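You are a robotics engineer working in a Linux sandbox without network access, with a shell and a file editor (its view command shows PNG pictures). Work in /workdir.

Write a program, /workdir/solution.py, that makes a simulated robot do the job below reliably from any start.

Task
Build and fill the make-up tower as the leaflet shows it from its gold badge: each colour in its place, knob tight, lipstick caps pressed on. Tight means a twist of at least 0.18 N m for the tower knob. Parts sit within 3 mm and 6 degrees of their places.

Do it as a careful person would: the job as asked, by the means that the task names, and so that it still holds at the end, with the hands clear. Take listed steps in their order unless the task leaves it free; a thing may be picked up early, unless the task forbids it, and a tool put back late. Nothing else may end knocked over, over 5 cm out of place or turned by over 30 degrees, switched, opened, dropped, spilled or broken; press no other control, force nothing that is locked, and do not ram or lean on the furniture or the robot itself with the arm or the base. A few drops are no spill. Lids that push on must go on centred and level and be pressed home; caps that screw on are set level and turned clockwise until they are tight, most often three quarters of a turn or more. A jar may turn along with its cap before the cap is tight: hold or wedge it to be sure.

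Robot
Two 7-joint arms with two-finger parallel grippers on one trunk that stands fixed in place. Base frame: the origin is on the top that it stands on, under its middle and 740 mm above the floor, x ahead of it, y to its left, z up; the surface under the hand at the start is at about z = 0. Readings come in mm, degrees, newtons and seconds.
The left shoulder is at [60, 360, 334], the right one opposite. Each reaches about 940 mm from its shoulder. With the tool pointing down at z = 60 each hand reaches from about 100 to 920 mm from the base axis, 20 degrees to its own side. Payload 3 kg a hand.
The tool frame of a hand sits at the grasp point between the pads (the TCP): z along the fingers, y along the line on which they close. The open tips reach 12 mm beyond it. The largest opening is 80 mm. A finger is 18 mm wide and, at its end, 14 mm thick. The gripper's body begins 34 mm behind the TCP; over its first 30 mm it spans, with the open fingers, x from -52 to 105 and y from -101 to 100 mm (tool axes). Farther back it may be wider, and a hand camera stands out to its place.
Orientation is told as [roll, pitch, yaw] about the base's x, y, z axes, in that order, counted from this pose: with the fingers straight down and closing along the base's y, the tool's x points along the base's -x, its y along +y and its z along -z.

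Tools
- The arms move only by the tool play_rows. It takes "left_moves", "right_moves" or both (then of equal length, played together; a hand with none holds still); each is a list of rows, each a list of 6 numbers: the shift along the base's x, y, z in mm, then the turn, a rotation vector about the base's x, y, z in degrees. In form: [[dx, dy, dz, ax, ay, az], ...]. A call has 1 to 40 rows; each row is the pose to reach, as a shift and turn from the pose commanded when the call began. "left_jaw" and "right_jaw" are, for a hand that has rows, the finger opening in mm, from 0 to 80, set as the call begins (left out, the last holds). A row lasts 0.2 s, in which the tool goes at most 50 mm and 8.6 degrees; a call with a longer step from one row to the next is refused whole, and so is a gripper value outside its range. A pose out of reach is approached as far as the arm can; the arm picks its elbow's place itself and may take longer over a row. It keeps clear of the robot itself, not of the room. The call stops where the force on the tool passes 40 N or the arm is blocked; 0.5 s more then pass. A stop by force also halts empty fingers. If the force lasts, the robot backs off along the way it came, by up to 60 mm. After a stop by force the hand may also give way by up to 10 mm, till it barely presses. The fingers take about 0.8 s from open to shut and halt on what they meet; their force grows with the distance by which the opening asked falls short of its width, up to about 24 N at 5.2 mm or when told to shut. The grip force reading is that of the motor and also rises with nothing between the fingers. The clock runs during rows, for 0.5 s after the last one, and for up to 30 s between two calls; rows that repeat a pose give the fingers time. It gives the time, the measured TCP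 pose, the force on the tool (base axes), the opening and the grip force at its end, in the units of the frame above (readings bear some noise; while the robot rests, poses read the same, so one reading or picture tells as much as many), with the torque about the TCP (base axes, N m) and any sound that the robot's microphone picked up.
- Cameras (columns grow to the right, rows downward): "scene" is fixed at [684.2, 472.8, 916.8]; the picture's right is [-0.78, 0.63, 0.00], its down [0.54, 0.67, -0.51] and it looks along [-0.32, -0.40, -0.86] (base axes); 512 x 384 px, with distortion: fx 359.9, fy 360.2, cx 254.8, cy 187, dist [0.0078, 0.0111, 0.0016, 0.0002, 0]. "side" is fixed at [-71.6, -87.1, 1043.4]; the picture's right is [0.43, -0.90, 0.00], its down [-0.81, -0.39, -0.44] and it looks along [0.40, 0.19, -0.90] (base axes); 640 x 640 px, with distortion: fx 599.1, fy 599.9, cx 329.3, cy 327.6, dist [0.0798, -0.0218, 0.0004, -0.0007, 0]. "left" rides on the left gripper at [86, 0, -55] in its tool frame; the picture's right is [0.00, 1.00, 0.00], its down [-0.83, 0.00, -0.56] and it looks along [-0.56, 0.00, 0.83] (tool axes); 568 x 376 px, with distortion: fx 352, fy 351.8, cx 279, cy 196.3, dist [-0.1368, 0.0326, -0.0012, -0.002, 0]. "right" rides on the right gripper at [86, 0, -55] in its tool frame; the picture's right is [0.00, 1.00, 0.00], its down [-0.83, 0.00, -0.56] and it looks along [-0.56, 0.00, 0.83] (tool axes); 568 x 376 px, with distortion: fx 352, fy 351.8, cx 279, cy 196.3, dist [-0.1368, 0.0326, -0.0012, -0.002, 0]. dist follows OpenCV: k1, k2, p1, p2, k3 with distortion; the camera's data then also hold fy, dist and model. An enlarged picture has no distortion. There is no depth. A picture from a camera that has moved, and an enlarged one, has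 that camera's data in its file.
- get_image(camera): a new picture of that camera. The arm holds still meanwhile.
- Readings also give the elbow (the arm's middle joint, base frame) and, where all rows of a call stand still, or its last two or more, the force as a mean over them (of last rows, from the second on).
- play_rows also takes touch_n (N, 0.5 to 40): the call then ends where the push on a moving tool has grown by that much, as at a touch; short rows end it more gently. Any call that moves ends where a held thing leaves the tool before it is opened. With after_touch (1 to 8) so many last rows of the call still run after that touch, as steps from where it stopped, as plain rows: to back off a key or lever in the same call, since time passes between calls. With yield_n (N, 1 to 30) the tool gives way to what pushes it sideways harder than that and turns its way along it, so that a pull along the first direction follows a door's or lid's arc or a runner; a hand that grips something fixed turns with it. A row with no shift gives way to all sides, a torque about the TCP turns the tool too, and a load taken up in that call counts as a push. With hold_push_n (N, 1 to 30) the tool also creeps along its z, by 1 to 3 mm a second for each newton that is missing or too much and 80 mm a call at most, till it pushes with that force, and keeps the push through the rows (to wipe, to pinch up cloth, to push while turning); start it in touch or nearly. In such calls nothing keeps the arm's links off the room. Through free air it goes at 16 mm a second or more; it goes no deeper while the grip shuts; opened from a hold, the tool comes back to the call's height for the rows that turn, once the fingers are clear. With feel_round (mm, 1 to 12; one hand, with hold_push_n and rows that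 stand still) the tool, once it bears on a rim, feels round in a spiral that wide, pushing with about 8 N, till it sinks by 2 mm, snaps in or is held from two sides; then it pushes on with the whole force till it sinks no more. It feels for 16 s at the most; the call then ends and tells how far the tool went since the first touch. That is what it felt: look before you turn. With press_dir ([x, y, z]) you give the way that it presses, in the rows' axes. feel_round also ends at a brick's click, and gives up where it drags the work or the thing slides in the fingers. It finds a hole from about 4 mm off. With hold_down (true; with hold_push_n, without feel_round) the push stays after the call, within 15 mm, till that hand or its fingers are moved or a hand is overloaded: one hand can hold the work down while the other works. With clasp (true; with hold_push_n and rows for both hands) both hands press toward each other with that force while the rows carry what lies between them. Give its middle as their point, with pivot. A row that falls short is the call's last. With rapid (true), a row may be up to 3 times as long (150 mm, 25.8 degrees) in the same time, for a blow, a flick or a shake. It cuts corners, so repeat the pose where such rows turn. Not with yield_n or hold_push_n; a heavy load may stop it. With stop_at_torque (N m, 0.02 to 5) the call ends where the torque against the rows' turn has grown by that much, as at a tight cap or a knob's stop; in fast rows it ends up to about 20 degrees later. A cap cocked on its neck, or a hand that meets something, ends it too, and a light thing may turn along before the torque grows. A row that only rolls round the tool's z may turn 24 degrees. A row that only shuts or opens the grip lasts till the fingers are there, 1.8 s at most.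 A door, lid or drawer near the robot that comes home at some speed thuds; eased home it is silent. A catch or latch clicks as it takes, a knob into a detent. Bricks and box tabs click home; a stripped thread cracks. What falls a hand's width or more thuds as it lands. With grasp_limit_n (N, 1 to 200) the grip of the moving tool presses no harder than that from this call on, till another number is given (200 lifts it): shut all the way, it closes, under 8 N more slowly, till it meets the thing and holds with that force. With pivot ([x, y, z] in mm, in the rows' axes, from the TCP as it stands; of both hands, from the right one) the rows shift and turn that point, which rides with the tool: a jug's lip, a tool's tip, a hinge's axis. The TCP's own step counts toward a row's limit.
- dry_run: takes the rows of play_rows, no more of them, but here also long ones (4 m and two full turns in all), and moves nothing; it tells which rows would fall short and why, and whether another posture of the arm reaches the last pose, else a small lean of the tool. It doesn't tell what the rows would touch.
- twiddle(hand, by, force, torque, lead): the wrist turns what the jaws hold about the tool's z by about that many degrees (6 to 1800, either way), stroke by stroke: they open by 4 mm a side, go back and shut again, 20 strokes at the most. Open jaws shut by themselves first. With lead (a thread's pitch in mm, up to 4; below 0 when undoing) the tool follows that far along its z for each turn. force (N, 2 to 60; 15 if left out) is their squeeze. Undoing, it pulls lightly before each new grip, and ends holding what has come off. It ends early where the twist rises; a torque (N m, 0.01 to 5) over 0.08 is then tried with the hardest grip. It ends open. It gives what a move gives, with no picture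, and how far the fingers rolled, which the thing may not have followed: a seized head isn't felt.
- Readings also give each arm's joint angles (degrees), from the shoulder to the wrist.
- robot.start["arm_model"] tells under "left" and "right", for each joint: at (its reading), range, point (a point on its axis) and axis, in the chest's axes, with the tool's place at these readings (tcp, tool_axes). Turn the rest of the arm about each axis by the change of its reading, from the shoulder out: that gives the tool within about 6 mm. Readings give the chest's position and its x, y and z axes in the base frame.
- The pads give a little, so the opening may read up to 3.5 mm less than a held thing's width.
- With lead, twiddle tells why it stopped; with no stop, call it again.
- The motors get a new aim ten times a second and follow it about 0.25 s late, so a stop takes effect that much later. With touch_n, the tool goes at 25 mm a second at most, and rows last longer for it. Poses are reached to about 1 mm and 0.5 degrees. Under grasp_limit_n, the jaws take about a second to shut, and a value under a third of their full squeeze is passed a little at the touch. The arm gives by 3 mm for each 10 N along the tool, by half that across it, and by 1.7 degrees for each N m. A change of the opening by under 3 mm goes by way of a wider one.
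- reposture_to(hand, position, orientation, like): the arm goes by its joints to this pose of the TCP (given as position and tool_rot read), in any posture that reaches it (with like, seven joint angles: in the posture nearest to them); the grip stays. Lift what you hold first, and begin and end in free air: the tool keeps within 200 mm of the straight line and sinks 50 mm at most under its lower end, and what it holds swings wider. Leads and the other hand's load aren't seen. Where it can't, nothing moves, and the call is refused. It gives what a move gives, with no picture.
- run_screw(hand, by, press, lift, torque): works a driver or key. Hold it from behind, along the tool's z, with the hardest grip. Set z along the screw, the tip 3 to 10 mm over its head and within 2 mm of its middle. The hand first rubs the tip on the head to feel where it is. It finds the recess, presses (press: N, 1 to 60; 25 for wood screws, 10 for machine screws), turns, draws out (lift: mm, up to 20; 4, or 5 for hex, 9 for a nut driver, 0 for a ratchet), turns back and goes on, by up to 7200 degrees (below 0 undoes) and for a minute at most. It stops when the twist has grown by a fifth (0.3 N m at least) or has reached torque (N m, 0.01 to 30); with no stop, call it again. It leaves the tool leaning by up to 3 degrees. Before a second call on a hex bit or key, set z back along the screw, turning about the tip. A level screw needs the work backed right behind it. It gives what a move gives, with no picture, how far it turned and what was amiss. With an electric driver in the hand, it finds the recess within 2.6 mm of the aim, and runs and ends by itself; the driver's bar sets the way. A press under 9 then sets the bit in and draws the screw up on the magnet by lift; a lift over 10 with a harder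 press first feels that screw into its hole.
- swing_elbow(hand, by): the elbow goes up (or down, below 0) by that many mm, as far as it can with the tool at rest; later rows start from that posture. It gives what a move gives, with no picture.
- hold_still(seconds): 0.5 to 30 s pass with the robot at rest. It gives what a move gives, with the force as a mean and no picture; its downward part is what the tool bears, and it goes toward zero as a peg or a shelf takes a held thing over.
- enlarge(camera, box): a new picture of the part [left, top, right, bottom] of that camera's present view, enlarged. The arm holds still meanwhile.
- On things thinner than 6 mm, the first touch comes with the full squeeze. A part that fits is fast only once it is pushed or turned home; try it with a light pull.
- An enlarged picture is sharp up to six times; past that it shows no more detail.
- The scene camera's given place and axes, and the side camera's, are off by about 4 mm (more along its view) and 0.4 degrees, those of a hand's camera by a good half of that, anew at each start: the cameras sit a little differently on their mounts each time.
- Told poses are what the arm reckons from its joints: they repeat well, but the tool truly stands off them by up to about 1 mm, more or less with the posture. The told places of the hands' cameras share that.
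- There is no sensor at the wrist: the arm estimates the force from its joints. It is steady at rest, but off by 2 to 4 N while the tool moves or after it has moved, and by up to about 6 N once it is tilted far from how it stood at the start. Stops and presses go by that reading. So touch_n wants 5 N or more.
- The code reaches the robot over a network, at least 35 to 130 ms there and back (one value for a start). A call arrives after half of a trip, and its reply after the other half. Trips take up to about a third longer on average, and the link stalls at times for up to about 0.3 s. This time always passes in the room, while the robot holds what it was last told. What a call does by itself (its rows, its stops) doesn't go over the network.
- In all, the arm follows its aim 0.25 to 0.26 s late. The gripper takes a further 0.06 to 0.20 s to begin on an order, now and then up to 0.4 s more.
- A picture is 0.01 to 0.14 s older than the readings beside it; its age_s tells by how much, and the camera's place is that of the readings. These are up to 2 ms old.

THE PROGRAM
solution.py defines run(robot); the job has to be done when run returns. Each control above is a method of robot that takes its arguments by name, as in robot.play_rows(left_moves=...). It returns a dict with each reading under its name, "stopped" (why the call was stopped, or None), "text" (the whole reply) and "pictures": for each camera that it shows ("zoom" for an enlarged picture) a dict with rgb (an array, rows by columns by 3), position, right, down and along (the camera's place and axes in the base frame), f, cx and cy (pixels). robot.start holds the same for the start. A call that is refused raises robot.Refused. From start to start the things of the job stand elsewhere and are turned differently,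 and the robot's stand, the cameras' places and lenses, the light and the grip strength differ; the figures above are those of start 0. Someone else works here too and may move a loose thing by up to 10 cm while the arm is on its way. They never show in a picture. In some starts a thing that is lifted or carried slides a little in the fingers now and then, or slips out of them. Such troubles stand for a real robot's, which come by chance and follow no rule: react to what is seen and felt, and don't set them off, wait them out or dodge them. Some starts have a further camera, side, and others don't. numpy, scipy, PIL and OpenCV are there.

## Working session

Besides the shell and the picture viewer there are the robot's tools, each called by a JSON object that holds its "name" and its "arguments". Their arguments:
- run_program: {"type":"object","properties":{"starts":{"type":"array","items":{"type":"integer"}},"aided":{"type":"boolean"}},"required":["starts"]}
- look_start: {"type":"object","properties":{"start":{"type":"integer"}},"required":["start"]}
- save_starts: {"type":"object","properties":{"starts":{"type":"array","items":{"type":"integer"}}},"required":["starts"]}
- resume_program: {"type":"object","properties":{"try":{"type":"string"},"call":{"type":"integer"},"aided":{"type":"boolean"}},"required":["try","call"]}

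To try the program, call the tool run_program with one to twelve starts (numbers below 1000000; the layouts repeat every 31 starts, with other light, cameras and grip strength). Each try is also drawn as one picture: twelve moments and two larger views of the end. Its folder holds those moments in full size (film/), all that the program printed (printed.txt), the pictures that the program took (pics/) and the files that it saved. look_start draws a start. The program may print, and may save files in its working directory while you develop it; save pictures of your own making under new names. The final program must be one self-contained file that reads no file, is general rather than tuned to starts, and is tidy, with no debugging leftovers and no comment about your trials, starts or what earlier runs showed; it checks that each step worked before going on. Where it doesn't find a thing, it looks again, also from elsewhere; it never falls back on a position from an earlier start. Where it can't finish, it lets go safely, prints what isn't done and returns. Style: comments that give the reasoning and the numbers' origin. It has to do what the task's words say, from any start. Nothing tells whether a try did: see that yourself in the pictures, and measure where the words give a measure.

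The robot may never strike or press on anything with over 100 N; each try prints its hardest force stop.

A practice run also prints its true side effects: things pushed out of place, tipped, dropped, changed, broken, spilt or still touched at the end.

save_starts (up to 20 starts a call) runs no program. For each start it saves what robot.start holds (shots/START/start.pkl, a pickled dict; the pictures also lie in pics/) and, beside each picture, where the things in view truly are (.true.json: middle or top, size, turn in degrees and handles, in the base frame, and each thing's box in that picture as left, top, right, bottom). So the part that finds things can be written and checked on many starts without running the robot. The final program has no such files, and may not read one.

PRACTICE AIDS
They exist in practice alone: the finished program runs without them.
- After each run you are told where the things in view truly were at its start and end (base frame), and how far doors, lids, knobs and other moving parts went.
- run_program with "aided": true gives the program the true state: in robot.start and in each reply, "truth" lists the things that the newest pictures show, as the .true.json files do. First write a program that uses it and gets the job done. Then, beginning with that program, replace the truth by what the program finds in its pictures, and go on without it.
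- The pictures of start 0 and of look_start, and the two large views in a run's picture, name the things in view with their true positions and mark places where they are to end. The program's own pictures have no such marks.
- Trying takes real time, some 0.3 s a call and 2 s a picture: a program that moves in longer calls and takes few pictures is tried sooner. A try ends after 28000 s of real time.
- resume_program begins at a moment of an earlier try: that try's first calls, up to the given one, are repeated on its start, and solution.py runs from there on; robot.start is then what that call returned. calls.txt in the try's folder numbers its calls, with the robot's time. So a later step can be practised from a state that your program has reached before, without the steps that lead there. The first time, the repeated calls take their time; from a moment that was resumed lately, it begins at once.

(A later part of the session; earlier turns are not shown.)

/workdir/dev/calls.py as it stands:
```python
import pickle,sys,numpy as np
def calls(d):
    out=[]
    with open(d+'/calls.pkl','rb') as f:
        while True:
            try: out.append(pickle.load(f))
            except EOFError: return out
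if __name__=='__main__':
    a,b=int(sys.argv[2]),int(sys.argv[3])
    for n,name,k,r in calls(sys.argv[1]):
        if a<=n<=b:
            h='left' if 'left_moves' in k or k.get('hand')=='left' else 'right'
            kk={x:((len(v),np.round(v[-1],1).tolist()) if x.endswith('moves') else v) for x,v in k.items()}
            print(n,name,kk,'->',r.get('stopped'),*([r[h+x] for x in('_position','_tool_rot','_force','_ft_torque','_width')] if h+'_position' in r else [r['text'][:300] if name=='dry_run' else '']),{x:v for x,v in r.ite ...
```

```bash
cd /workdir; sed -n 1,270p src/g_job.py
```

```text
# ---------------------------------------------------------------- building the tower

# The leaflet's steps in their order. Angles count anticlockwise from the badge, as seen from above.
Seat = namedtuple("Seat", "kind anchor offset")
THREAD = 5.0  # so far over the tray the knob rests on its stud before it is turned
STEPS = [*[Seat("fin", "base", turn(z=angle) @ shift(FIN_MIDDLE, 0, FLOOR)) for angle in (0, 90, 180, 270)],
         *[Seat(colour, "base", turn(z=angle) @ shift(RING, 0, FLOOR))
           for colour, angle in zip(POTS, (45, 225, 135, 315))],
         Seat("tray", "base", shift(z=DECK)), Seat("knob", "tray", shift(z=6 + THREAD)),
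         *[Seat(colour, "tray", turn(z=angle) @ shift(SOCKET, 0, 6))
           for colour, angle in zip(LIPSTICKS, (90, 180, 270, 0))],
         *[Seat("cap", "tray", turn(z=angle) @ shift(SOCKET, 0, 6 + 34)) for angle in (90, 180, 270, 0)]]


def grip(height, lean, x=0.0, yaw=0.0):
    """The tool pose that has the middle of the pads at this height of a thing."""
    return tool_pose((x, 0, height), yaw, lean) @ shift(z=-PAD)


def round_grips(standing, lying, length=None, leans=()):
    """The grips on a round thing, at these heights, when it stands, lies or is on its head.

    A slanted grip turns a fallen thing up. Near the table the hand may lean by 35 degrees toward its camera
    and by 60 away from it. An upright grip, also one from end to end, gets a thing out of a tight spot.
    """
    def shallow(height, leans):
        return [grip(height, lean, 3.5 * np.sign(lean)) for lean in leans]

    by_ends = [shift(z=length / 2) @ turn(x=side) @ grip(3.5, 0) for side in (90, -90)] if length else []
    return ([grip(standing, lean) for lean in (*LEANS, *leans)],
            [*shallow(lying, (56, 62, 70, -35, -45, -55)), *shallow(lying - 8, (90, -90)), *shallow(8, (90, -90)),
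             *by_ends],
            shallow(7, (146, -122)) if length else [])


def by_edges(height, yaw, lean):
    """A grip on a fin that lies flat, with the lower edges of the fingertips just off the table."""
    return (shift(z=height) @ turn(x=-90) @ tool_pose((0, 0, -0.9), yaw, lean) @ shift(9 * np.sign(lean), 0, -12))


def turns(count):
    return np.array([turn(z=360 * k / count) for k in range(count)])


SLIDE = 18.0  # a thing that slides further than this is out of the pads
LEANS = (0, 15, -15, 30, -30, 45, -45, 60)
FLAT_GRIPS = [*[by_edges(46, -90 * np.sign(lean), lean) for lean in (45, -18, -24, -30)],
              by_edges(27.5, 90, 0), by_edges(27.5, 0, 0)]
# The grips on a thing for each way to rest, its widths between the pads along its axes, the turns that leave
# it the same, how far over its seat it first meets the tower, and below which height it is past every rim.
# A part that has slid down in the fingers stops that much higher.
Handling = namedtuple("Handling", "grips widths places entry inside")
HANDLING = {
    "fin": Handling(([grip(40, lean, 0, yaw) for yaw in (0, 90) for lean in LEANS], FLAT_GRIPS, []), (68, 3, 55),
                    np.r_[turns(2), turns(2) @ on_its_head(55)[0]], 54, SLIDE),
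    # Held by a socket and sticking out sideways, the tray leaves half of the camera's view free.
    "tray": Handling(([grip(16 + 0.1 * abs(lean), lean, SOCKET, yaw) for lean in LEANS for yaw in (90, 270)], [], []),
                     (27.8, 27.8), turns(4), 20, 16),
    "knob": Handling(round_grips(27, 27, 36), (26, 26, 36), turns(24), 10, 3),
    "cap": Handling(round_grips(23, 25, 37), (20.6, 20.6, 37), turns(24), 30, 14),
    **{colour: Handling(round_grips(29, 27, 33, (22, -22)), (39.2, 39.2, 33), turns(24), 5, SLIDE) for colour in POTS},
    **{colour: Handling(round_grips(27, 29), (20, 20), turns(24), 16, 12) for colour in LIPSTICKS},
}


def width_in(kind, held_by):
    """The width of a thing between the pads. The tower's post is held over its corners."""
    return 36.8 if kind == "base" else HANDLING[kind].widths[np.abs(held_by[:3, 1]).argmax()]


# The tower is moved by its post, gripped between the fins: just off the table, or over all that stands on it.
POST_GRIPS = np.array([grip(60, lean, 0, yaw) for lean in (0, 15, -15, 30) for yaw in (45, 135, 225, 315)])
SKIM, OVER_ALL = 8.0, 72.0
MIDDLE = np.array([390.0, 0.0])  # of the space that both hands reach well

# One way to be at a thing: `place` is the turn of the thing that the grip counts from, `way` the way out.
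Visit = namedtuple("Visit", "cost hand grip way opening place")
Plan = namedtuple("Plan", "cost thing start end")
UP = np.array([0.0, 0.0, 1.0])
TOUCH = 7.0  # N; the force reading wanders by up to 4 N while the arm moves
HOME = 2.5  # a part that is felt within this height of its place is in it
TIGHT = 0.18  # N m


class Job(Scene):

    # ------------------------------------------------------------ choosing grips

    def visits(self, hand, thing, pose, grips, picking):
        """For each grip, the best way to be at the thing, which has this pose, or None."""
        places = HANDLING[thing.kind].places
        best = []
        for held_by in grips:
            tools, found = pose @ places @ held_by, None
            for margin, slanted in ((14, False), (14, True), (8, False), (8, True)) if picking else ((4, False),):
                ways = -tools[:, :3, 2] if slanted else np.tile(UP, (len(tools), 1))
                # From straight above, a steeply leaning hand would have the thing behind its own fingers.
                sensible = ways[:, 2] < 0.99 if slanted else tools[:, 2, 0] < 0.6 + (not picking)
                sensible &= (ways[:, 2] > 0.45) & (tools[:, 2, 2] < -0.2) & (np.abs(tools[:, 2, 1]) < 0.1)
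                if not sensible.any() or found and found.cost < 3:
                    continue
                opening, costs = min(width_in(thing.kind, held_by) + margin, 80), np.full(len(tools), np.inf)
                costs[sensible] = self.costs(hand, tools[sensible], ways[sensible], opening, thing)
                costs += 0.3 * slanted + picking * (14 - margin) / 6
                costs += Rotation.from_matrix(tools[:, :3, :3] @ DOWN[:3, :3]).magnitude() / 9
                if (cost := costs.min()) < (found.cost if found else np.inf):
                    found = Visit(cost, hand, held_by, ways[costs.argmin()], opening, places[costs.argmin()])
            best.append(found)
        return best

    def visit_with_load(self, hand, pose):
        return self.visits(hand, hand.load, pose, [inverse(hand.held)], False)[0]

    def plan(self, things, place):
        """The best way to take one of the things to the place in one grip, or None."""
        plans = []
        for hand, thing in itertools.product(self.hands, things):
            grips = HANDLING[thing.kind].grips[round(slant(thing.pose) / 90)]
            ends = [end for end in self.visits(hand, thing, place, grips, False) if end]
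            for start, end in zip(self.visits(hand, thing, thing.pose, [end.grip for end in ends], True), ends):
                if start:
                    plans.append(Plan(start.cost + end.cost + slant(start.grip @ DOWN) / 15, thing, start, end))
        return min(plans, key=lambda plan: plan.cost, default=None)

    def spots(self, thing):
        """Free places to put a thing: standing, and lying in four directions. Both hands reach the middle."""
        points = np.array([(x, y, 10) for x in range(200, 560, 20) for y in range(-400, 401, 20)], float)
        room, poses = clearance(points[:, None], np.zeros(1), self.others(thing), 150), []
        for k in np.argsort(np.linalg.norm(points[:, :2] - MIDDLE, axis=1) / 8 - room):
            if room[k] > 70 and len(poses) < 8 and all(apart(pose, shift(*points[k])) > 110 for pose in poses):
                poses.append(shift(*points[k, :2]))
        sides = FALLEN.get(thing.kind, [[]])[0][::11][:4] if self.has_fallen(thing) else []
        lying = [pose @ side for pose in poses[:4] for side in sides]
        if thing.kind == "fin":
            poses = [pose @ turn(z=90 * k) for pose in poses[:4] for k in (0, 1)]
        return poses + lying

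    def has_fallen(self, thing):
        """Whether a thing lies or is on its head, or was so when the hand took it."""
        held = [hand.held for hand in self.hands if hand.load is thing]
        return slant(held[0] @ DOWN) > 33 if held else slant(thing.pose) > 45

    def stops(self, thing, place):
        """Yields spots from which a thing can be taken to the place, and then those that lead to such a spot."""
        spots, near, far = self.spots(thing), [], []
        for spot in spots:
            if self.plan([Thing(thing.kind, spot)], place):
                near.append(spot)
                yield spot
            else:
                far.append(spot)
        yield from (spot for spot in far if lies(spot) and any(self.plan([Thing(thing.kind, spot)], goal) for goal in near[:4]))

    # ------------------------------------------------------------ taking, holding and letting go

    def fetch(self, seat):
        """Picks up a thing for the seat, or else one that is in its way, and tells with which hand."""
        def place():
            return anchor.pose @ seat.offset

        def directly():
            # Under the tray the post can't be gripped, so by then the knob has to be in a hand's reach.
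            return (seat.kind != "tray" or self.stroke()) and self.plan(things, place())

        def by_a_spot():
            return next(filter(None, (self.plan(things, spot) for spot in self.stops(things[0], place()))), None)

        def by_clearing():
            gaps = {thing: apart(thing.pose, things[0].pose) for thing in self.things
                    if thing.kind in HANDLING and not thing.on and thing not in things}
            return next(filter(None, (self.plan([thing], spot) for thing in sorted(gaps, key=gaps.get) if gaps[thing] < 130
                                      for spot in self.spots(thing) if apart(spot, things[0].pose) > 130)), None)

        anchor, = self.all(seat.anchor)
        while not (things := [thing for thing in self.all(seat.kind) if thing.root() is not self.base]):
            self.look_for(seat.kind)
        things = [thing for thing in things if apart(thing.pose, place()) < 15] or things  # that one is in the way
        for planner, lift in ((directly, SKIM), (by_a_spot, SKIM), (directly, OVER_ALL), (by_a_spot, OVER_ALL),
                              (by_clearing, 0)):
            if plan := planner() or lift and anchor is self.base and self.move_tower(planner, lift) and planner():
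                break
        else:
            self.refused.clear()
            raise Lost(things[0], "can't be gripped")  # what seems out of reach may be a look-alike
        _, thing, start, end = plan
        note("plan", planner.__name__, seat.kind, start.hand.name, thing.pose, slant(start.grip @ DOWN), start.cost, end.cost, start.opening, start.way)
        if planner is directly:
            tool = place() @ end.place @ end.grip
            self.way_to(end.hand, shift(z=HOVER) @ tool, [tool])
        hand = start.hand
        self.grasp(thing, start)
        # The pads have put it in their middle.
        held = inverse(hand.aim) @ thing.pose @ start.place
        held[1, 3] -= (held @ start.grip)[1, 3]
        hand.load, hand.held, thing.on = thing, held, None
        hand.line(shift(*HOVER * start.way) @ hand.aim, step=20)
        return hand

    def grasp(self, thing, visit):
        """Comes down to the thing with two more looks at it, and shuts the fingers on it."""
        hand, width = visit.hand, width_in(thing.kind, visit.grip)

        def tool(height=0.0):
            return shift(*height * visit.way) @ thing.pose @ visit.place @ visit.grip

        # A fin shows little edge-on, so the first look at it is from beside.
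        self.go(hand, tool(HOVER) @ shift(y=35 * (width < 5)), [tool(HOVER / 2), tool()])
        pictures = [hand.look()]
        self.confirm(thing, pictures, 12)
        hand.line(tool(52), jaw=visit.opening)
        pictures.append(hand.look())
        self.confirm(thing, pictures, 2)
        touched = hand.line(tool(), step=5, touch_n=TOUCH + 1)
        if not touched:
            hand.jaws(0, grasp_limit_n=200)
        note("grasp", touched, hand.width, difference(tool(), hand.pose), hand.force)
        # The pads give, so that the opening reads up to 3.5 less than the width.
        if touched or not max(EMPTY, width - 3.5) < hand.width < width + 1.5:
            self.refused.append((hand, tool()))  # if it is there after all, another grip may do better
            hand.jaws(visit.opening)
            hand.line(tool(HOVER), step=15)
            raise Lost(thing)

    def let_go(self, hand, opening):
        hand.jaws(opening)
        hand.line(shift(z=HOVER) @ hand.aim, step=15)

    def release(self, hand):
        """Lets go of the load. A light thing may cling to a pad, so the fingers open wide and then feel for it."""
        thing, hand.load = hand.load, None
        way = np.array([shift(z=z) @ hand.aim for z in (0, 10, 22, 36, 55)])
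        openings = np.minimum(width_in(thing.kind, inverse(hand.held)) + np.array([20, 14, 10, 7, 4]), 80)
        self.let_go(hand, next((o for o in openings if self.gaps(way, o, thing).min() > 2.5), openings[-1]))
        hand.jaws(0, grasp_limit_n=200)
        note("released", hand.width)
        if hand.width > EMPTY:
            hand.load = thing
            raise Trouble(f"the {NAMES.get(thing.kind, thing.kind)} clings to the fingers")
        return thing

    def set_aside(self, hand, place=None):
        """Puts the load on the table, at a spot from where it can be taken to the place anew."""
        for pose in itertools.chain(() if place is None else self.stops(hand.load, place), self.spots(hand.load)):
            if visit := self.visit_with_load(hand, pose):
                break
        else:
            raise Trouble("there is no room to put it down")
        pose = pose @ visit.place
        self.go(hand, shift(z=HOVER) @ pose @ visit.grip, [pose @ visit.grip])
        hand.line(shift(z=30) @ pose @ visit.grip)
        hand.line(shift(z=-3) @ pose @ visit.grip, step=3, touch_n=TOUCH)
        note("aside", difference(pose @ visit.grip, hand.pose))
        hand.jaws(0, grasp_limit_n=2)  # in a light grip it settles on the table before it is on its own
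        self.release(hand).pose = pose

    def better_place(self, lift):
        """The shift that brings the tower nearest to the middle, when it is carried at this height; or None."""
        start, others = self.base.pose[:3, 3] + 10 * UP, self.whole(self.base)[1]
        shifts = disc(160, 10) if lift == SKIM else disc(700, 20)
        ways = start + shifts[:, None] * np.linspace(0, 1, 15)[:, None]
        # The rim should keep 25 from all things that it doesn't pass over, or as much as it has now.
        room = clearance(ways[:, :, None], np.zeros(1), [solid for solid in others if top(solid) > lift], 112)
        free, spots = room.min(1) >= room[0, 0] - 1, ways[:, -1]
        if lift > SKIM:
            free &= clearance(spots[:, None], np.zeros(1), others, 112) > 100
            free &= (np.abs(spots[:, :2] - MIDDLE) < (140, 350)).all(1)
        costs = np.linalg.norm(spots[:, :2] - MIDDLE, axis=1).clip(60) + np.linalg.norm(shifts, axis=1) / 3
        return shifts[free][costs[free].argmin()] if free.any() else None
```

```bash
cd /workdir; sed -n 270,530p src/g_job.py
```

```text
        return shifts[free][costs[free].argmin()] if free.any() else None

    def move_tower(self, serves, lift):
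        """Takes the tower by its post to a better place and turns it, if `serves` then finds a plan."""
        base, start, options = self.base, self.base.pose, []
        if (way := self.better_place(lift)) is None:
            return False
        for angle in (0, 45, -45, 90, -90, 135, -135):
            path = [shift(z=lift) @ nudged(start, share * np.r_[way, 0, 0, angle]) for share in np.linspace(0, 1, 5)]
            path = np.array([start, *path, shift(z=-lift) @ path[-1]])
            costs = np.zeros((2, len(POST_GRIPS)))
            for pose in path:
                self.move(base, pose)
                costs += [self.costs(hand, pose @ POST_GRIPS, np.tile(UP, (len(POST_GRIPS), 1)), 44, base)
                          for hand in self.hands]
            plan = np.isfinite(costs).any() and serves()
            self.move(base, start)
            for (h, k), cost in np.ndenumerate(costs):
                arm, tools = self.hands[h].arm, path @ POST_GRIPS[k]
                if plan and cost < np.inf and np.abs(np.diff(arm.solve(tools, arm.seeds(tools))[0][:, 6])).max() < 90:
                    cost = cost / len(path) + plan.cost + abs(angle) / 60 + slant(POST_GRIPS[k] @ DOWN) / 15
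                    options.append((cost, self.hands[h], POST_GRIPS[k], tools))
        if not options:
            return False
        cost, hand, held_by, tools = min(options, key=lambda option: option[0])
        note("TOWER", hand.name, cost, lift, start, tools[-1] @ inverse(held_by), slant(held_by @ DOWN))
        self.way_to(hand, shift(z=HOVER) @ tools[0], paced(tools))
        self.grasp(base, Visit(cost, hand, held_by, UP, 46, np.eye(4)))
        stopped = hand.line(shift(z=lift) @ hand.aim, *tools[2:-1], step=15)
        self.move(base, shift(z=-lift) @ hand.aim @ inverse(held_by))
        hand.line(shift(z=-1) @ base.pose @ held_by, step=3, touch_n=TOUCH + 3)
        self.let_go(hand, 46)
        note("moved", stopped, base.pose)
        self.confirm(base, [hand.look()], 12)
        return True

    def orient(self, pictures):
        """Tells whether the badge is found. It may face where no camera gets to, so if not, the base is turned."""
        def turned():
            return abs(difference(before, self.base.pose)[5]) > 80 and Plan(0, self.base, None, None)

        if self.find_badge(pictures):
            return True
        before = self.base.pose
        pictures.clear()
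        if not self.move_tower(turned, SKIM) and not self.move_tower(turned, OVER_ALL):
            raise Trouble("the badge wasn't found")
        return False

    # ------------------------------------------------------------ fitting

    def insert(self, hand, anchor, offset, visit):
        """Lowers the load into its seat. Tells how high over it the hand stopped, or None if it didn't go in."""
        kind, handling = hand.load.kind, HANDLING[hand.load.kind]

        def tool(height, out=0.0):
            return anchor.pose @ offset @ shift(out, 0, height) @ visit.place @ inverse(hand.held)

        # A fin has 1 mm to spare at each end. It passes the post's top a little outward, and then leans
        # on the post to pass the rim, which it meets 12 over its seat.
        stages = [(57, 2.5), (34, 2.5), (31, -1), (8, -0.7)] if kind == "fin" else [(handling.entry + 3, 0)]
        self.go(hand, tool(handling.entry + 50), [tool(0)])
        pictures = [hand.look()]
        self.confirm(anchor, pictures, 12)
        hand.line(tool(handling.entry + 22, stages[0][1]))
        pictures.append(hand.look())
        self.confirm(anchor, pictures, 2)
        touched = hand.line(*[tool(*stage) for stage in stages], tool(-2.5), step=3, touch_n=TOUCH)
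        note("down", bool(touched), difference(tool(0), hand.pose), hand.force, hand.heard)
        if (height := hand.pose[2, 3] - tool(0)[2, 3]) < handling.inside:
            return height
        hand.line(shift(z=handling.entry + 25) @ hand.aim, step=8)
        return None

    def press_home(self, hand, thing):
        """Presses on a thing from above with the fingertips, and tells how far its top is over its height."""
        tips = carried(hand.aim, [(x, 0, 12) for x in (-9, 0, 9)])
        # An upright hand presses with the middle of its tips, a leaning one with their lower edge.
        tip = tips[tips[:, 2].argmin() if slant(hand.aim @ DOWN) > 5 else 1]
        down = shift(*np.r_[thing.pose[:2, 3], max(map(top, thing.solids()))] - tip) @ hand.aim
        hand.line(shift(z=SLIDE + 8) @ down, jaw=50 * (thing.kind == "tray"))  # on two sockets, lest it tip
        hand.line(shift(z=-6) @ down, step=3, touch_n=TOUCH + 4)  # a cap snaps on at about 5 N
        height = hand.pose[2, 3] - down[2, 3]
        note("pressed", thing.kind, height, hand.heard)
        hand.line(shift(z=45) @ down, step=15)
        return height

    def shown(self, thing, picture):
        """Whether the picture shows the thing in its seat."""
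        if thing.kind != "tray":
            self.confirm(thing.on, [picture], 12)
        pose, score = self.locate(thing, [picture], 2, 3)
        return score > 0.6 * SOUGHT[thing.kind].least and apart(pose, thing.pose) < 3

    def check(self, hand, thing, height):
        """Whether a thing that was let go so high over its seat is in it. What isn't there at all is lost."""
        pictures = [hand.look()]
        if thing.kind in LIPSTICKS or thing.kind == "knob":  # one is soft, the other stands loose
            pictures = itertools.chain(pictures, itertools.islice(self.views_round(thing.pose, 260), 3))
            height = 0 if any(self.shown(thing, picture) for picture in pictures) else -np.inf
        elif not self.shown(thing, pictures[0]) or height > HOME or thing.kind == "cap":
            height = self.press_home(hand, thing)
        if height < -HOME:
            raise Lost(thing)
        if height > HOME:
            thing.pose, thing.on = shift(z=height) @ thing.pose, None
        return height <= HOME

    def install(self, seat):
        """Fills the seat, unless an earlier attempt did, and tells whether the part is in it."""
        anchor, = self.all(seat.anchor)
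        if any(thing.on is anchor and apart(thing.pose, anchor.pose @ seat.offset) < 5 for thing in self.all(seat.kind)):
            return True
        hand = next((hand for hand in self.hands if hand.load), None) or self.fetch(seat)
        if hand.load.kind != seat.kind:
            self.set_aside(hand)
            return False
        for _ in range(2):
            visit = self.visit_with_load(hand, anchor.pose @ seat.offset)
            if visit and (height := self.insert(hand, anchor, seat.offset, visit)) is not None:
                thing = self.release(hand)
                thing.pose, thing.on = anchor.pose @ seat.offset, anchor
                return self.check(hand, thing, height)
        note("ASIDE")
        self.set_aside(hand, anchor.pose @ seat.offset)
        return False

    # ------------------------------------------------------------ tightening the knob

    def at_knob(self, yaw, height=0.0):
        """The tool pose on the knob's head. The fingertips are then 6 over the tray's sockets."""
        return shift(*self.base.pose[:3, 3]) @ tool_pose((0, 0, 110 + height), yaw)

    def stroke(self):
        """The hand, and the yaws from and to which it can turn the knob clockwise in one grip; or None."""
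        yaws, best = np.arange(360, -361, -15), (74, None)
        tools = np.array([self.at_knob(yaw) for yaw in yaws])
        for hand in self.hands:
            free = self.costs(hand, tools, np.tile(UP, (len(tools), 1)), 38, *self.all("knob")) < 6
            rolls = hand.arm.solve(tools, hand.arm.seeds(tools))[0][:, 6]
            first = 0
            for k, yaw in enumerate(yaws):
                if not free[k] or not free[k - 1] or abs(rolls[k] - rolls[k - 1]) > 90:
                    first = k
                elif best[0] < yaws[first] - yaw <= 270:
                    best = yaws[first] - yaw, (hand, yaws[first], yaw)
        return best[1]

    def turn_knob(self, hand, yaws, step, **options):
        """Turns from yaw to yaw while pressing down. Tells the last yaw, if the pads slipped, and the mean torque.

        The table alone holds the tower against hardly more than the twist that is asked for, so the hand
        presses on it: by 3.5 mm, which is 12 N. Pads that slip round the knob also sink down on it.
        """
        def tool(yaw):  # the hand follows the thread's pitch of 1 mm
            return self.at_knob(yaw, (yaw - yaws[0]) / 360 - depth)

        depth = 3.5
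        hand.press([tool(yaws[0])])
        if hand.force[2] > 16:  # a folded arm is stiffer, and under such a push the pads would creep
            depth *= 11 / hand.force[2]
            hand.press([tool(yaws[0])])
        give, torques = hand.pose[2, 3] - hand.aim[2, 3], []
        for start, end in zip(yaws, yaws[1:]):
            stopped = hand.press([tool(yaw) for yaw in spaced(start, end, step)], **options)
            slipped = bool(stopped) or hand.pose[2, 3] - hand.aim[2, 3] < 0.72 * give
            torques.append(hand.torque[2])
            note("turned", yaws[0] - end, stopped and stopped[30:60], give, hand.pose[2, 3] - hand.aim[2, 3], hand.force[2], hand.torque[2], hand.heard)
            if stopped or slipped and options:
                break
        return end + (heading(hand.aim @ DOWN) - end + 20) % 360 - 20, slipped, np.mean(torques[len(torques) // 4:])

    def tighten(self, knob):
        """Turns the knob stroke by stroke till the pads slip, which they do at 0.3 to 0.5 N m.

        A slow turn with a new grip then has to make them slip again, and to show the twist that is asked for.
        """
        if not (stroke := self.stroke()):
            raise Trouble("no hand can turn the knob")
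        hand, first, last = stroke
        note("stroke", hand.name, first, last)
        self.go(hand, self.at_knob(first, 60), [self.at_knob(yaw) for yaw in spaced(first, last, 8)])
        pictures = [hand.look()]
        self.confirm(knob.on, pictures, 12)
        hand.line(self.at_knob(first, 30), jaw=38)
        self.confirm(knob.on, pictures + [hand.look()], 2)
        missed = hand.line(self.at_knob(first), step=5, touch_n=TOUCH + 1)
        turned, slipped, tight = 0, False, False
        while not tight and turned < 9 * 360:  # it takes a little over six turns
            idle = hand.steady_torque()[2] if slipped else None  # the reading has an offset
            if not missed:
                hand.jaws(0)
            if missed or not 22.5 < hand.width < 27.5:
                self.let_go(hand, 38)
                raise Lost(knob)
            if slipped:
                yaw, slipped, twist = self.turn_knob(hand, spaced(first, first - 42, 6), 2)
                tight = slipped and twist - idle > 1.1 * TIGHT
                note("twist", twist - idle, slipped)
            else:
                yaw, slipped, _ = self.turn_knob(hand, spaced(first, last, 90), 12, stop_at_torque=0.25)
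            turned += max(first - yaw, 200 * slipped)
            hand.play([self.at_knob(yaw)], 38)
            if not tight:
                hand.play([self.at_knob(angle) for angle in spaced(yaw, first, 22)])
        hand.line(shift(z=45) @ hand.aim, step=15)
        knob.pose = knob.on.pose @ shift(z=6)
        self.confirm(knob.on, [hand.look()], 12)
        if not tight:
            raise Trouble("the knob doesn't get tight")
        return True

    # ------------------------------------------------------------ the whole job

    def persist(self, step, *arguments):
        """Repeats a step till it has worked. A refused way costs no motion, so it counts for little."""
        patience, lost, reason = 12.0, None, "it doesn't go in"
        while patience > 0:
            try:
                if lost:
                    lost, thing = None, lost
                    self.find_again(thing)
                if step(*arguments):
                    return
                patience -= 1
            except self.setbacks as trouble:
                note("TROUBLE", repr(trouble))
                patience -= 0.2 if isinstance(trouble, OutOfReach) else 1
                lost, reason = getattr(trouble, "thing", None), str(trouble)
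        raise Trouble(reason)

    def build(self, steps):
        """Works through the steps, and takes each off the list when it is done."""
        if not self.base:
            self.persist(self.orient, self.survey())
        while steps:
            self.persist(self.install, steps[0])
            if steps[0].kind == "knob":
                self.persist(self.tighten, *self.all("knob"))
            steps.pop(0)
            note("DONE", len(STEPS) - len(steps))

    def withdraw(self):
        for hand in self.hands:
            with suppress(*self.setbacks):
                if hand.load:
                    self.set_aside(hand)
            with suppress(*self.setbacks):
                self.park(hand)


def run(robot):
    job, steps = Job(robot), list(STEPS)
    try:
        job.build(steps)
    except job.setbacks as trouble:
        print(f"Stopped: {trouble}. Not done:", ", ".join(NAMES.get(seat.kind, seat.kind) for seat in steps))
    else:
        print("The tower is built and filled.")
    job.withdraw()
```

```bash
cd /workdir; cat dev/t56.py; cat dev/rep.py; cat dev/see.py; cat dev/log.py; cat /tmp/sub.py; ls runs | tail -30; ls runs/031*
```

```text
import sys; sys.path.insert(0,'/workdir/dev')
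from rep import *
import re
ims=[]
for name in sys.argv[1:]:
    R=Run(name); N=open(f'/workdir/runs/{name}/notes.txt').read()
    ns=[int(n) for n in re.findall(r'^(\d+) locate fin',N,re.M)][6:8]
    job=R.job(ns[0]); rack=job.all('fin rack')[0]; P=[R.pic(job,n) for n in ns]
    pose=fit(P,rack.shape,rack.pose,job.others(rack),(5,5,.3,0,0,3))[0]; print(name,difference(rack.pose,pose).round(2),match(P,rack.shape,pose,job.others(rack)))
    g=np.stack(np.meshgrid(np.arange(-25,25,.125),np.arange(-66,66,.125),[15.],indexing='ij'),-1)[:,:,0]
    im=np.clip(P[-1].at(P[-1].pixels(carried(pose,g)))*170,0,255).astype(np.uint8)
    for y in (-60,-51,-17,17,51,60): im[:30,int((y+66)*8)]=(0,255,0)
    im[40,:40]=im[360,:40]=(0,255,0); ims.append(im[:200])
mont(ims,1)
from common import *
from calls import calls
class Run:
    """Pictures of a logged run, as the program saw them."""
    def __init__(s,pat):
        s.d=glob.glob(f'/workdir/runs/{pat}')[0]; s.C={n:(name,k,r) for n,name,k,r in calls(s.d)}
        s.states={int(os.path.basename(f)[6:10]):pickle.load(open(f,'rb')) for f in glob.glob(s.d+'/state_*.pkl')}
    def state(s,n):
        ks=[k for k in s.states if k<=n]; return s.states[max(ks) if ks else min(s.states)]
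    def job(s,n):
        d=s.state(n)
        class Rb: start=d['start']; Refused=RuntimeError
        job=Job(Rb)
        job.things=[Thing(t['kind'],t['pose']) for t in d['things']]
        for x,t in zip(job.things,d['things']): x.on=job.all('base')[0] if t.get('seated') else None if t.get('on') is None else job.things[t['on']]
        job.base=job.all('base')[0]; job.walls=[Solid(*w) for w in d.get('walls',[])]
        if not hasattr(s,'cal'):
            s.cal={}
            for h in job.hands:
                ns=[n for n,(name,k,r) in s.C.items() if name=='get_image' and k['camera']==h.name]
                if len(ns) and min(s.C)<5:
                    P=[s.pic(n,job) for n in ns[:12]]; h.width=80; h.calibrate(P[:5]); s.cal[h.name]=dict(mount=h.mount,greys=h.greys,offsets=h.offsets)
                else: s.cal[h.name]={k:d['hands'][HANDS.index(h.name)][k] for k in('mount','greys','offsets')}
        for h in job.hands: vars(h).update({k:(list(v) if k!='mount' else v) for k,v in s.cal[h.name].items()})
        return job
    def pic(s,n,job=None):
        job=job or s.job(n); name,k,r=s.C[n]; h=job.hands[HANDS.index(k['camera'])]
        m=max(i for i in s.C if i<n and 'left_position' in s.C[i][2]); h.read(s.C[m][2])
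        class Rb: get_image=staticmethod(lambda **k: r)
        h.robot=Rb; p=h.look(); p.rgb=r['pictures'][h.name]['rgb']; p.tool=h.pose; p.hand=h.name; p.n=n; p.width=h.width
        p.truth=truth_things(r['truth']) if r.get('truth') else None; p.raw=r.get('truth')
        return p
def draw(p,items,others=(),s=2,crop=None):
    im=cv2.resize((255*(p.rgb/255.)**.75).astype(np.uint8),None,fx=s,fy=s,interpolation=cv2.INTER_CUBIC)
    for shape,pose in items:
        o=Outline(p,shape,pose,list(others)); px=p.pixels(carried(pose,o.points))
        if not o.count: continue
        f=o.found(px[None],o.normals*np.maximum(.6*o.scale,1.3)[:,None])[0]
        for (u,v),x in zip((px+.5)*s-.5,f): cv2.circle(im,(int(round(u)),int(round(v))),0 if s<3 else 1,(0,255,0) if x>.2 else (255,255,0) if x>-.1 else (255,0,0),-1)
    if crop: im=im[int(crop[1]*s):int(crop[3]*s),int(crop[0]*s):int(crop[2]*s)].copy()
    cv2.putText(im,str(p.n),(3,15),0,.5,(255,255,0),1); return im
def near(p,kind,pose): return min((q for k,q in p.truth if k==kind),key=lambda q:np.linalg.norm(q[:3,3]-pose[:3,3]))
# python3 dev/see.py run '[49,51]' cols scale [crop x0,y0,x1,y1]
import sys; sys.path.insert(0,'/workdir/dev')
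from calls import calls
from mk import *
import glob
d=glob.glob(f'/workdir/runs/{sys.argv[1]}*')[0]; want=list(eval(sys.argv[2])); s=float(sys.argv[4]) if len(sys.argv)>4 else 1
C={n:r for n,name,k,r in calls(d)}; ims=[]
for n in want:
    for p in C[n]['pictures'].values():
        im=(255*(p['rgb']/255.)**.8).astype(np.uint8)
        if len(sys.argv)>5: x0,y0,x1,y1=eval(sys.argv[5]); im=im[y0:y1,x0:x1]
        im=cv2.resize(im,None,fx=s,fy=s,interpolation=cv2.INTER_CUBIC if s>1 else cv2.INTER_AREA); cv2.putText(im,str(n),(3,15),0,.5,(255,255,0),1); ims.append(im)
mont(ims,int(sys.argv[3]) if len(sys.argv)>3 else 3)
import sys; sys.path.insert(0,'/workdir/dev')
import numpy as np, glob
from calls import calls
d=glob.glob('/workdir/runs/'+sys.argv[1])[0]; a,b=map(int,sys.argv[2:4]); what=sys.argv[4:]
for n,name,k,r in calls(d):
    if n<a: continue
    if n>b: break
    h='left' if 'left_moves' in k or k.get('camera')=='left' or k.get('hand')=='left' else 'right'
    kk={x:(v if 'moves' not in x else (len(v),np.round(v[-1],1).tolist())) for x,v in k.items()}
    print(n,name,str(kk).replace("'",'')[:110],*([r[h+'_position'],r[h+'_tool_rot'],'w',r[h+'_width'],'F',r[h+'_force'],(r['stopped'] or '')[:70],r.get('heard') or ''] if h+'_position' in r else []))
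    if what and r.get('truth') and name!='dry_run': print('     ',[(t['name'].split()[0],t['centre'],t['tilt']) for t in r['truth'] if any(w in t['name'] for w in what)])
def sub(f,a,b,c=1):
    f='/workdir/'+f; s=open(f).read(); assert s.count(a)>=1,(f,a); assert c!=1 or s.count(a)==1,(f,a,s.count(a)); open(f,'w').write(s.replace(a,b))
029_start37
029_start38
029_start41
029_start44
029_start50
029_start54
030_start33
030_start34
030_start37
030_start38
030_start40
030_start42
030_start44
030_start45
030_start46
030_start48
030_start54
030_start55
031_start33
031_start37
031_start38
031_start47
031_start49
031_start51
031_start52
031_start55
031_start56
031_start57
031_start58
031_start59
runs/031_start33:
calls.pkl
calls.txt
film
film.png
notes.txt
pics
printed.txt
solution.py
state_0026_orient_.pkl
state_0033_install_fin.pkl
state_0052_install_fin.pkl
state_0071_install_fin.pkl
state_0093_install_fin.pkl
state_0114_install_black.pkl
state_0134_install_yellow.pkl
state_0172_install_green.pkl
state_0184_lost10.pkl
state_0205_lost21.pkl
state_0241_install_blue.pkl
state_0261_install_tray.pkl
state_0281_install_knob.pkl
state_0300_tighten_knob.pkl
state_0436_install_purple.pkl
state_0456_install_pink.pkl
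state_0477_install_orange.pkl
state_0496_install_red.pkl
state_0516_install_cap.pkl
state_0538_install_cap.pkl
state_0561_install_cap.pkl
state_0585_install_cap.pkl

runs/031_start37:
calls.pkl
calls.txt
film
film.png
notes.txt
pics
printed.txt
solution.py
state_0026_orient_.pkl
state_0038_install_fin.pkl
state_0059_install_fin.pkl
state_0079_install_fin.pkl
state_0098_install_fin.pkl
state_0117_install_black.pkl
state_0139_install_yellow.pkl
state_0167_lost9.pkl
state_0196_install_green.pkl
state_0215_install_blue.pkl
state_0235_install_tray.pkl
state_0246_lost2.pkl
state_0276_install_knob.pkl
state_0297_tighten_knob.pkl
state_0396_install_purple.pkl
state_0417_install_pink.pkl
state_0437_install_orange.pkl
state_0456_install_red.pkl
state_0476_install_cap.pkl
state_0499_install_cap.pkl
state_0521_install_cap.pkl
state_0543_install_cap.pkl

runs/031_start38:
calls.pkl
calls.txt
film
film.png
notes.txt
pics
printed.txt
solution.py
state_0027_orient_.pkl
state_0052_install_fin.pkl
state_0072_install_fin.pkl
state_0094_install_fin.pkl
state_0113_install_fin.pkl
state_0132_install_black.pkl
state_0172_install_yellow.pkl
state_0191_install_green.pkl
state_0213_install_blue.pkl
state_0250_install_tray.pkl
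state_0270_install_knob.pkl
state_0290_tighten_knob.pkl
state_0412_install_purple.pkl
state_0447_install_pink.pkl
state_0467_install_orange.pkl
state_0486_install_red.pkl
state_0505_install_cap.pkl
state_0527_install_cap.pkl
state_0533_lost17.pkl
state_0570_install_cap.pkl
state_0592_install_cap.pkl

runs/031_start47:
calls.pkl
calls.txt
film
film.png
notes.txt
pics
printed.txt
solution.py
state_0026_orient_.pkl
state_0035_install_fin.pkl
state_0056_install_fin.pkl
state_0075_install_fin.pkl
state_0099_install_fin.pkl
state_0144_install_black.pkl
state_0163_install_yellow.pkl
state_0183_install_green.pkl
state_0205_install_blue.pkl
state_0211_lost11.pkl
state_0242_install_tray.pkl
state_0262_install_knob.pkl
state_0281_tighten_knob.pkl
state_0372_install_purple.pkl
state_0391_install_pink.pkl
state_0410_install_orange.pkl
state_0432_install_red.pkl
state_0451_install_cap.pkl
state_0474_install_cap.pkl
state_0496_install_cap.pkl
state_0519_install_cap.pkl

runs/031_start49:
calls.pkl
calls.txt
film
film.png
notes.txt
pics
printed.txt
solution.py
state_0026_orient_.pkl
state_0032_install_fin.pkl
state_0051_install_fin.pkl
state_0073_install_fin.pkl
state_0092_install_fin.pkl
state_0111_install_black.pkl
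state_0134_install_yellow.pkl
state_0154_install_green.pkl
state_0173_install_blue.pkl
state_0192_install_tray.pkl
state_0212_install_knob.pkl
state_0231_tighten_knob.pkl
state_0322_install_purple.pkl
state_0341_install_pink.pkl
state_0361_install_orange.pkl
state_0380_install_red.pkl
state_0400_install_cap.pkl
state_0423_install_cap.pkl
state_0445_install_cap.pkl
state_0468_install_cap.pkl

runs/031_start51:
calls.pkl
calls.txt
film
film.png
notes.txt
pics
printed.txt
solution.py
state_0026_orient_.pkl
state_0034_install_fin.pkl
state_0053_install_fin.pkl
state_0072_install_fin.pkl
state_0091_install_fin.pkl
state_0110_install_black.pkl
state_0115_lost21.pkl
state_0130_lost21.pkl
state_0145_lost21.pkl
state_0186_lost21.pkl
state_0229_lost21.pkl
state_0239_lost21.pkl
state_0273_lost21.pkl
state_0315_lost21.pkl
state_0430_lost21.pkl

runs/031_start52:
calls.pkl
calls.txt
film
film.png
notes.txt
pics
printed.txt
solution.py
state_0026_orient_.pkl
state_0034_install_fin.pkl
state_0053_install_fin.pkl
state_0072_install_fin.pkl
state_0093_install_fin.pkl
state_0112_install_black.pkl
state_0132_install_yellow.pkl
state_0153_install_green.pkl
state_0174_install_blue.pkl
state_0194_install_tray.pkl
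state_0215_install_knob.pkl
state_0234_tighten_knob.pkl
state_0325_install_purple.pkl
state_0346_install_pink.pkl
state_0368_install_orange.pkl
state_0387_install_red.pkl
state_0408_install_cap.pkl
state_0416_lost17.pkl
state_0457_install_cap.pkl
state_0479_install_cap.pkl
state_0503_install_cap.pkl

runs/031_start55:
calls.pkl
calls.txt
film
film.png
notes.txt
pics
printed.txt
solution.py
state_0026_orient_.pkl
state_0032_install_fin.pkl
state_0051_install_fin.pkl
state_0085_install_fin.pkl
state_0130_lost6.pkl
state_0162_lost6.pkl
state_0210_install_fin.pkl
state_0230_lost21.pkl
state_0261_lost21.pkl
state_0292_lost21.pkl
state_0311_lost21.pkl
state_0342_lost21.pkl
state_0390_install_black.pkl
state_0403_lost19.pkl
state_0428_lost21.pkl
state_0463_lost21.pkl
state_0481_lost21.pkl
state_0561_lost21.pkl
state_0582_lost21.pkl
state_0597_lost21.pkl
state_0664_lost21.pkl

runs/031_start56:
calls.pkl
calls.txt
film
film.png
notes.txt
pics
printed.txt
solution.py
state_0027_orient_.pkl
state_0047_install_fin.pkl
state_0070_install_fin.pkl
state_0092_install_fin.pkl
state_0111_install_fin.pkl
state_0132_install_black.pkl
state_0140_lost21.pkl
state_0156_lost21.pkl
state_0189_lost21.pkl
state_0212_lost21.pkl
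state_0251_lost21.pkl
state_0280_install_yellow.pkl
state_0300_install_green.pkl
state_0306_lost10.pkl
state_0336_install_blue.pkl
state_0371_install_tray.pkl
state_0390_install_knob.pkl
state_0400_lost15.pkl
state_0425_lost2.pkl
state_0475_lost2.pkl
state_0525_lost2.pkl
state_0583_lost2.pkl
state_0633_lost2.pkl
state_0691_lost2.pkl
state_0741_lost2.pkl
state_0799_lost2.pkl
state_0856_lost2.pkl

runs/031_start57:
calls.pkl
calls.txt
film
film.png
notes.txt
pics
printed.txt
solution.py
state_0026_orient_.pkl
state_0034_install_fin.pkl
state_0053_install_fin.pkl
state_0072_install_fin.pkl
state_0091_install_fin.pkl
state_0112_install_black.pkl
state_0133_install_yellow.pkl
state_0153_install_green.pkl
state_0166_lost10.pkl
state_0203_install_blue.pkl
state_0222_install_tray.pkl
state_0241_install_knob.pkl
state_0261_tighten_knob.pkl
state_0352_install_purple.pkl
state_0373_install_pink.pkl
state_0394_install_orange.pkl
state_0414_install_red.pkl
state_0434_install_cap.pkl
state_0457_install_cap.pkl
state_0479_install_cap.pkl
state_0502_install_cap.pkl

runs/031_start58:
calls.pkl
calls.txt
film
film.png
notes.txt
pics
printed.txt
solution.py
state_0026_orient_.pkl
state_0040_install_fin.pkl
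state_0059_install_fin.pkl
state_0078_install_fin.pkl
state_0097_install_fin.pkl
state_0116_install_black.pkl
state_0135_install_yellow.pkl
state_0156_install_green.pkl
state_0176_install_blue.pkl
state_0196_install_tray.pkl
state_0217_install_knob.pkl
state_0237_tighten_knob.pkl
state_0345_install_purple.pkl
state_0365_install_pink.pkl
state_0385_install_orange.pkl
state_0407_install_red.pkl
state_0427_install_cap.pkl
state_0450_install_cap.pkl
state_0473_install_cap.pkl
state_0496_install_cap.pkl

runs/031_start59:
calls.pkl
calls.txt
film
film.png
notes.txt
pics
printed.txt
solution.py
state_0026_orient_.pkl
state_0064_install_fin.pkl
state_0083_install_fin.pkl
state_0104_install_fin.pkl
state_0123_install_fin.pkl
state_0143_install_black.pkl
state_0163_install_yellow.pkl
state_0183_install_green.pkl
state_0207_install_blue.pkl
state_0228_install_tray.pkl
state_0247_install_knob.pkl
state_0267_tighten_knob.pkl
state_0359_install_purple.pkl
state_0389_install_pink.pkl
state_0411_install_orange.pkl
state_0431_install_red.pkl
state_0453_install_cap.pkl
state_0475_install_cap.pkl
state_0497_install_cap.pkl
state_0519_install_cap.pkl
```

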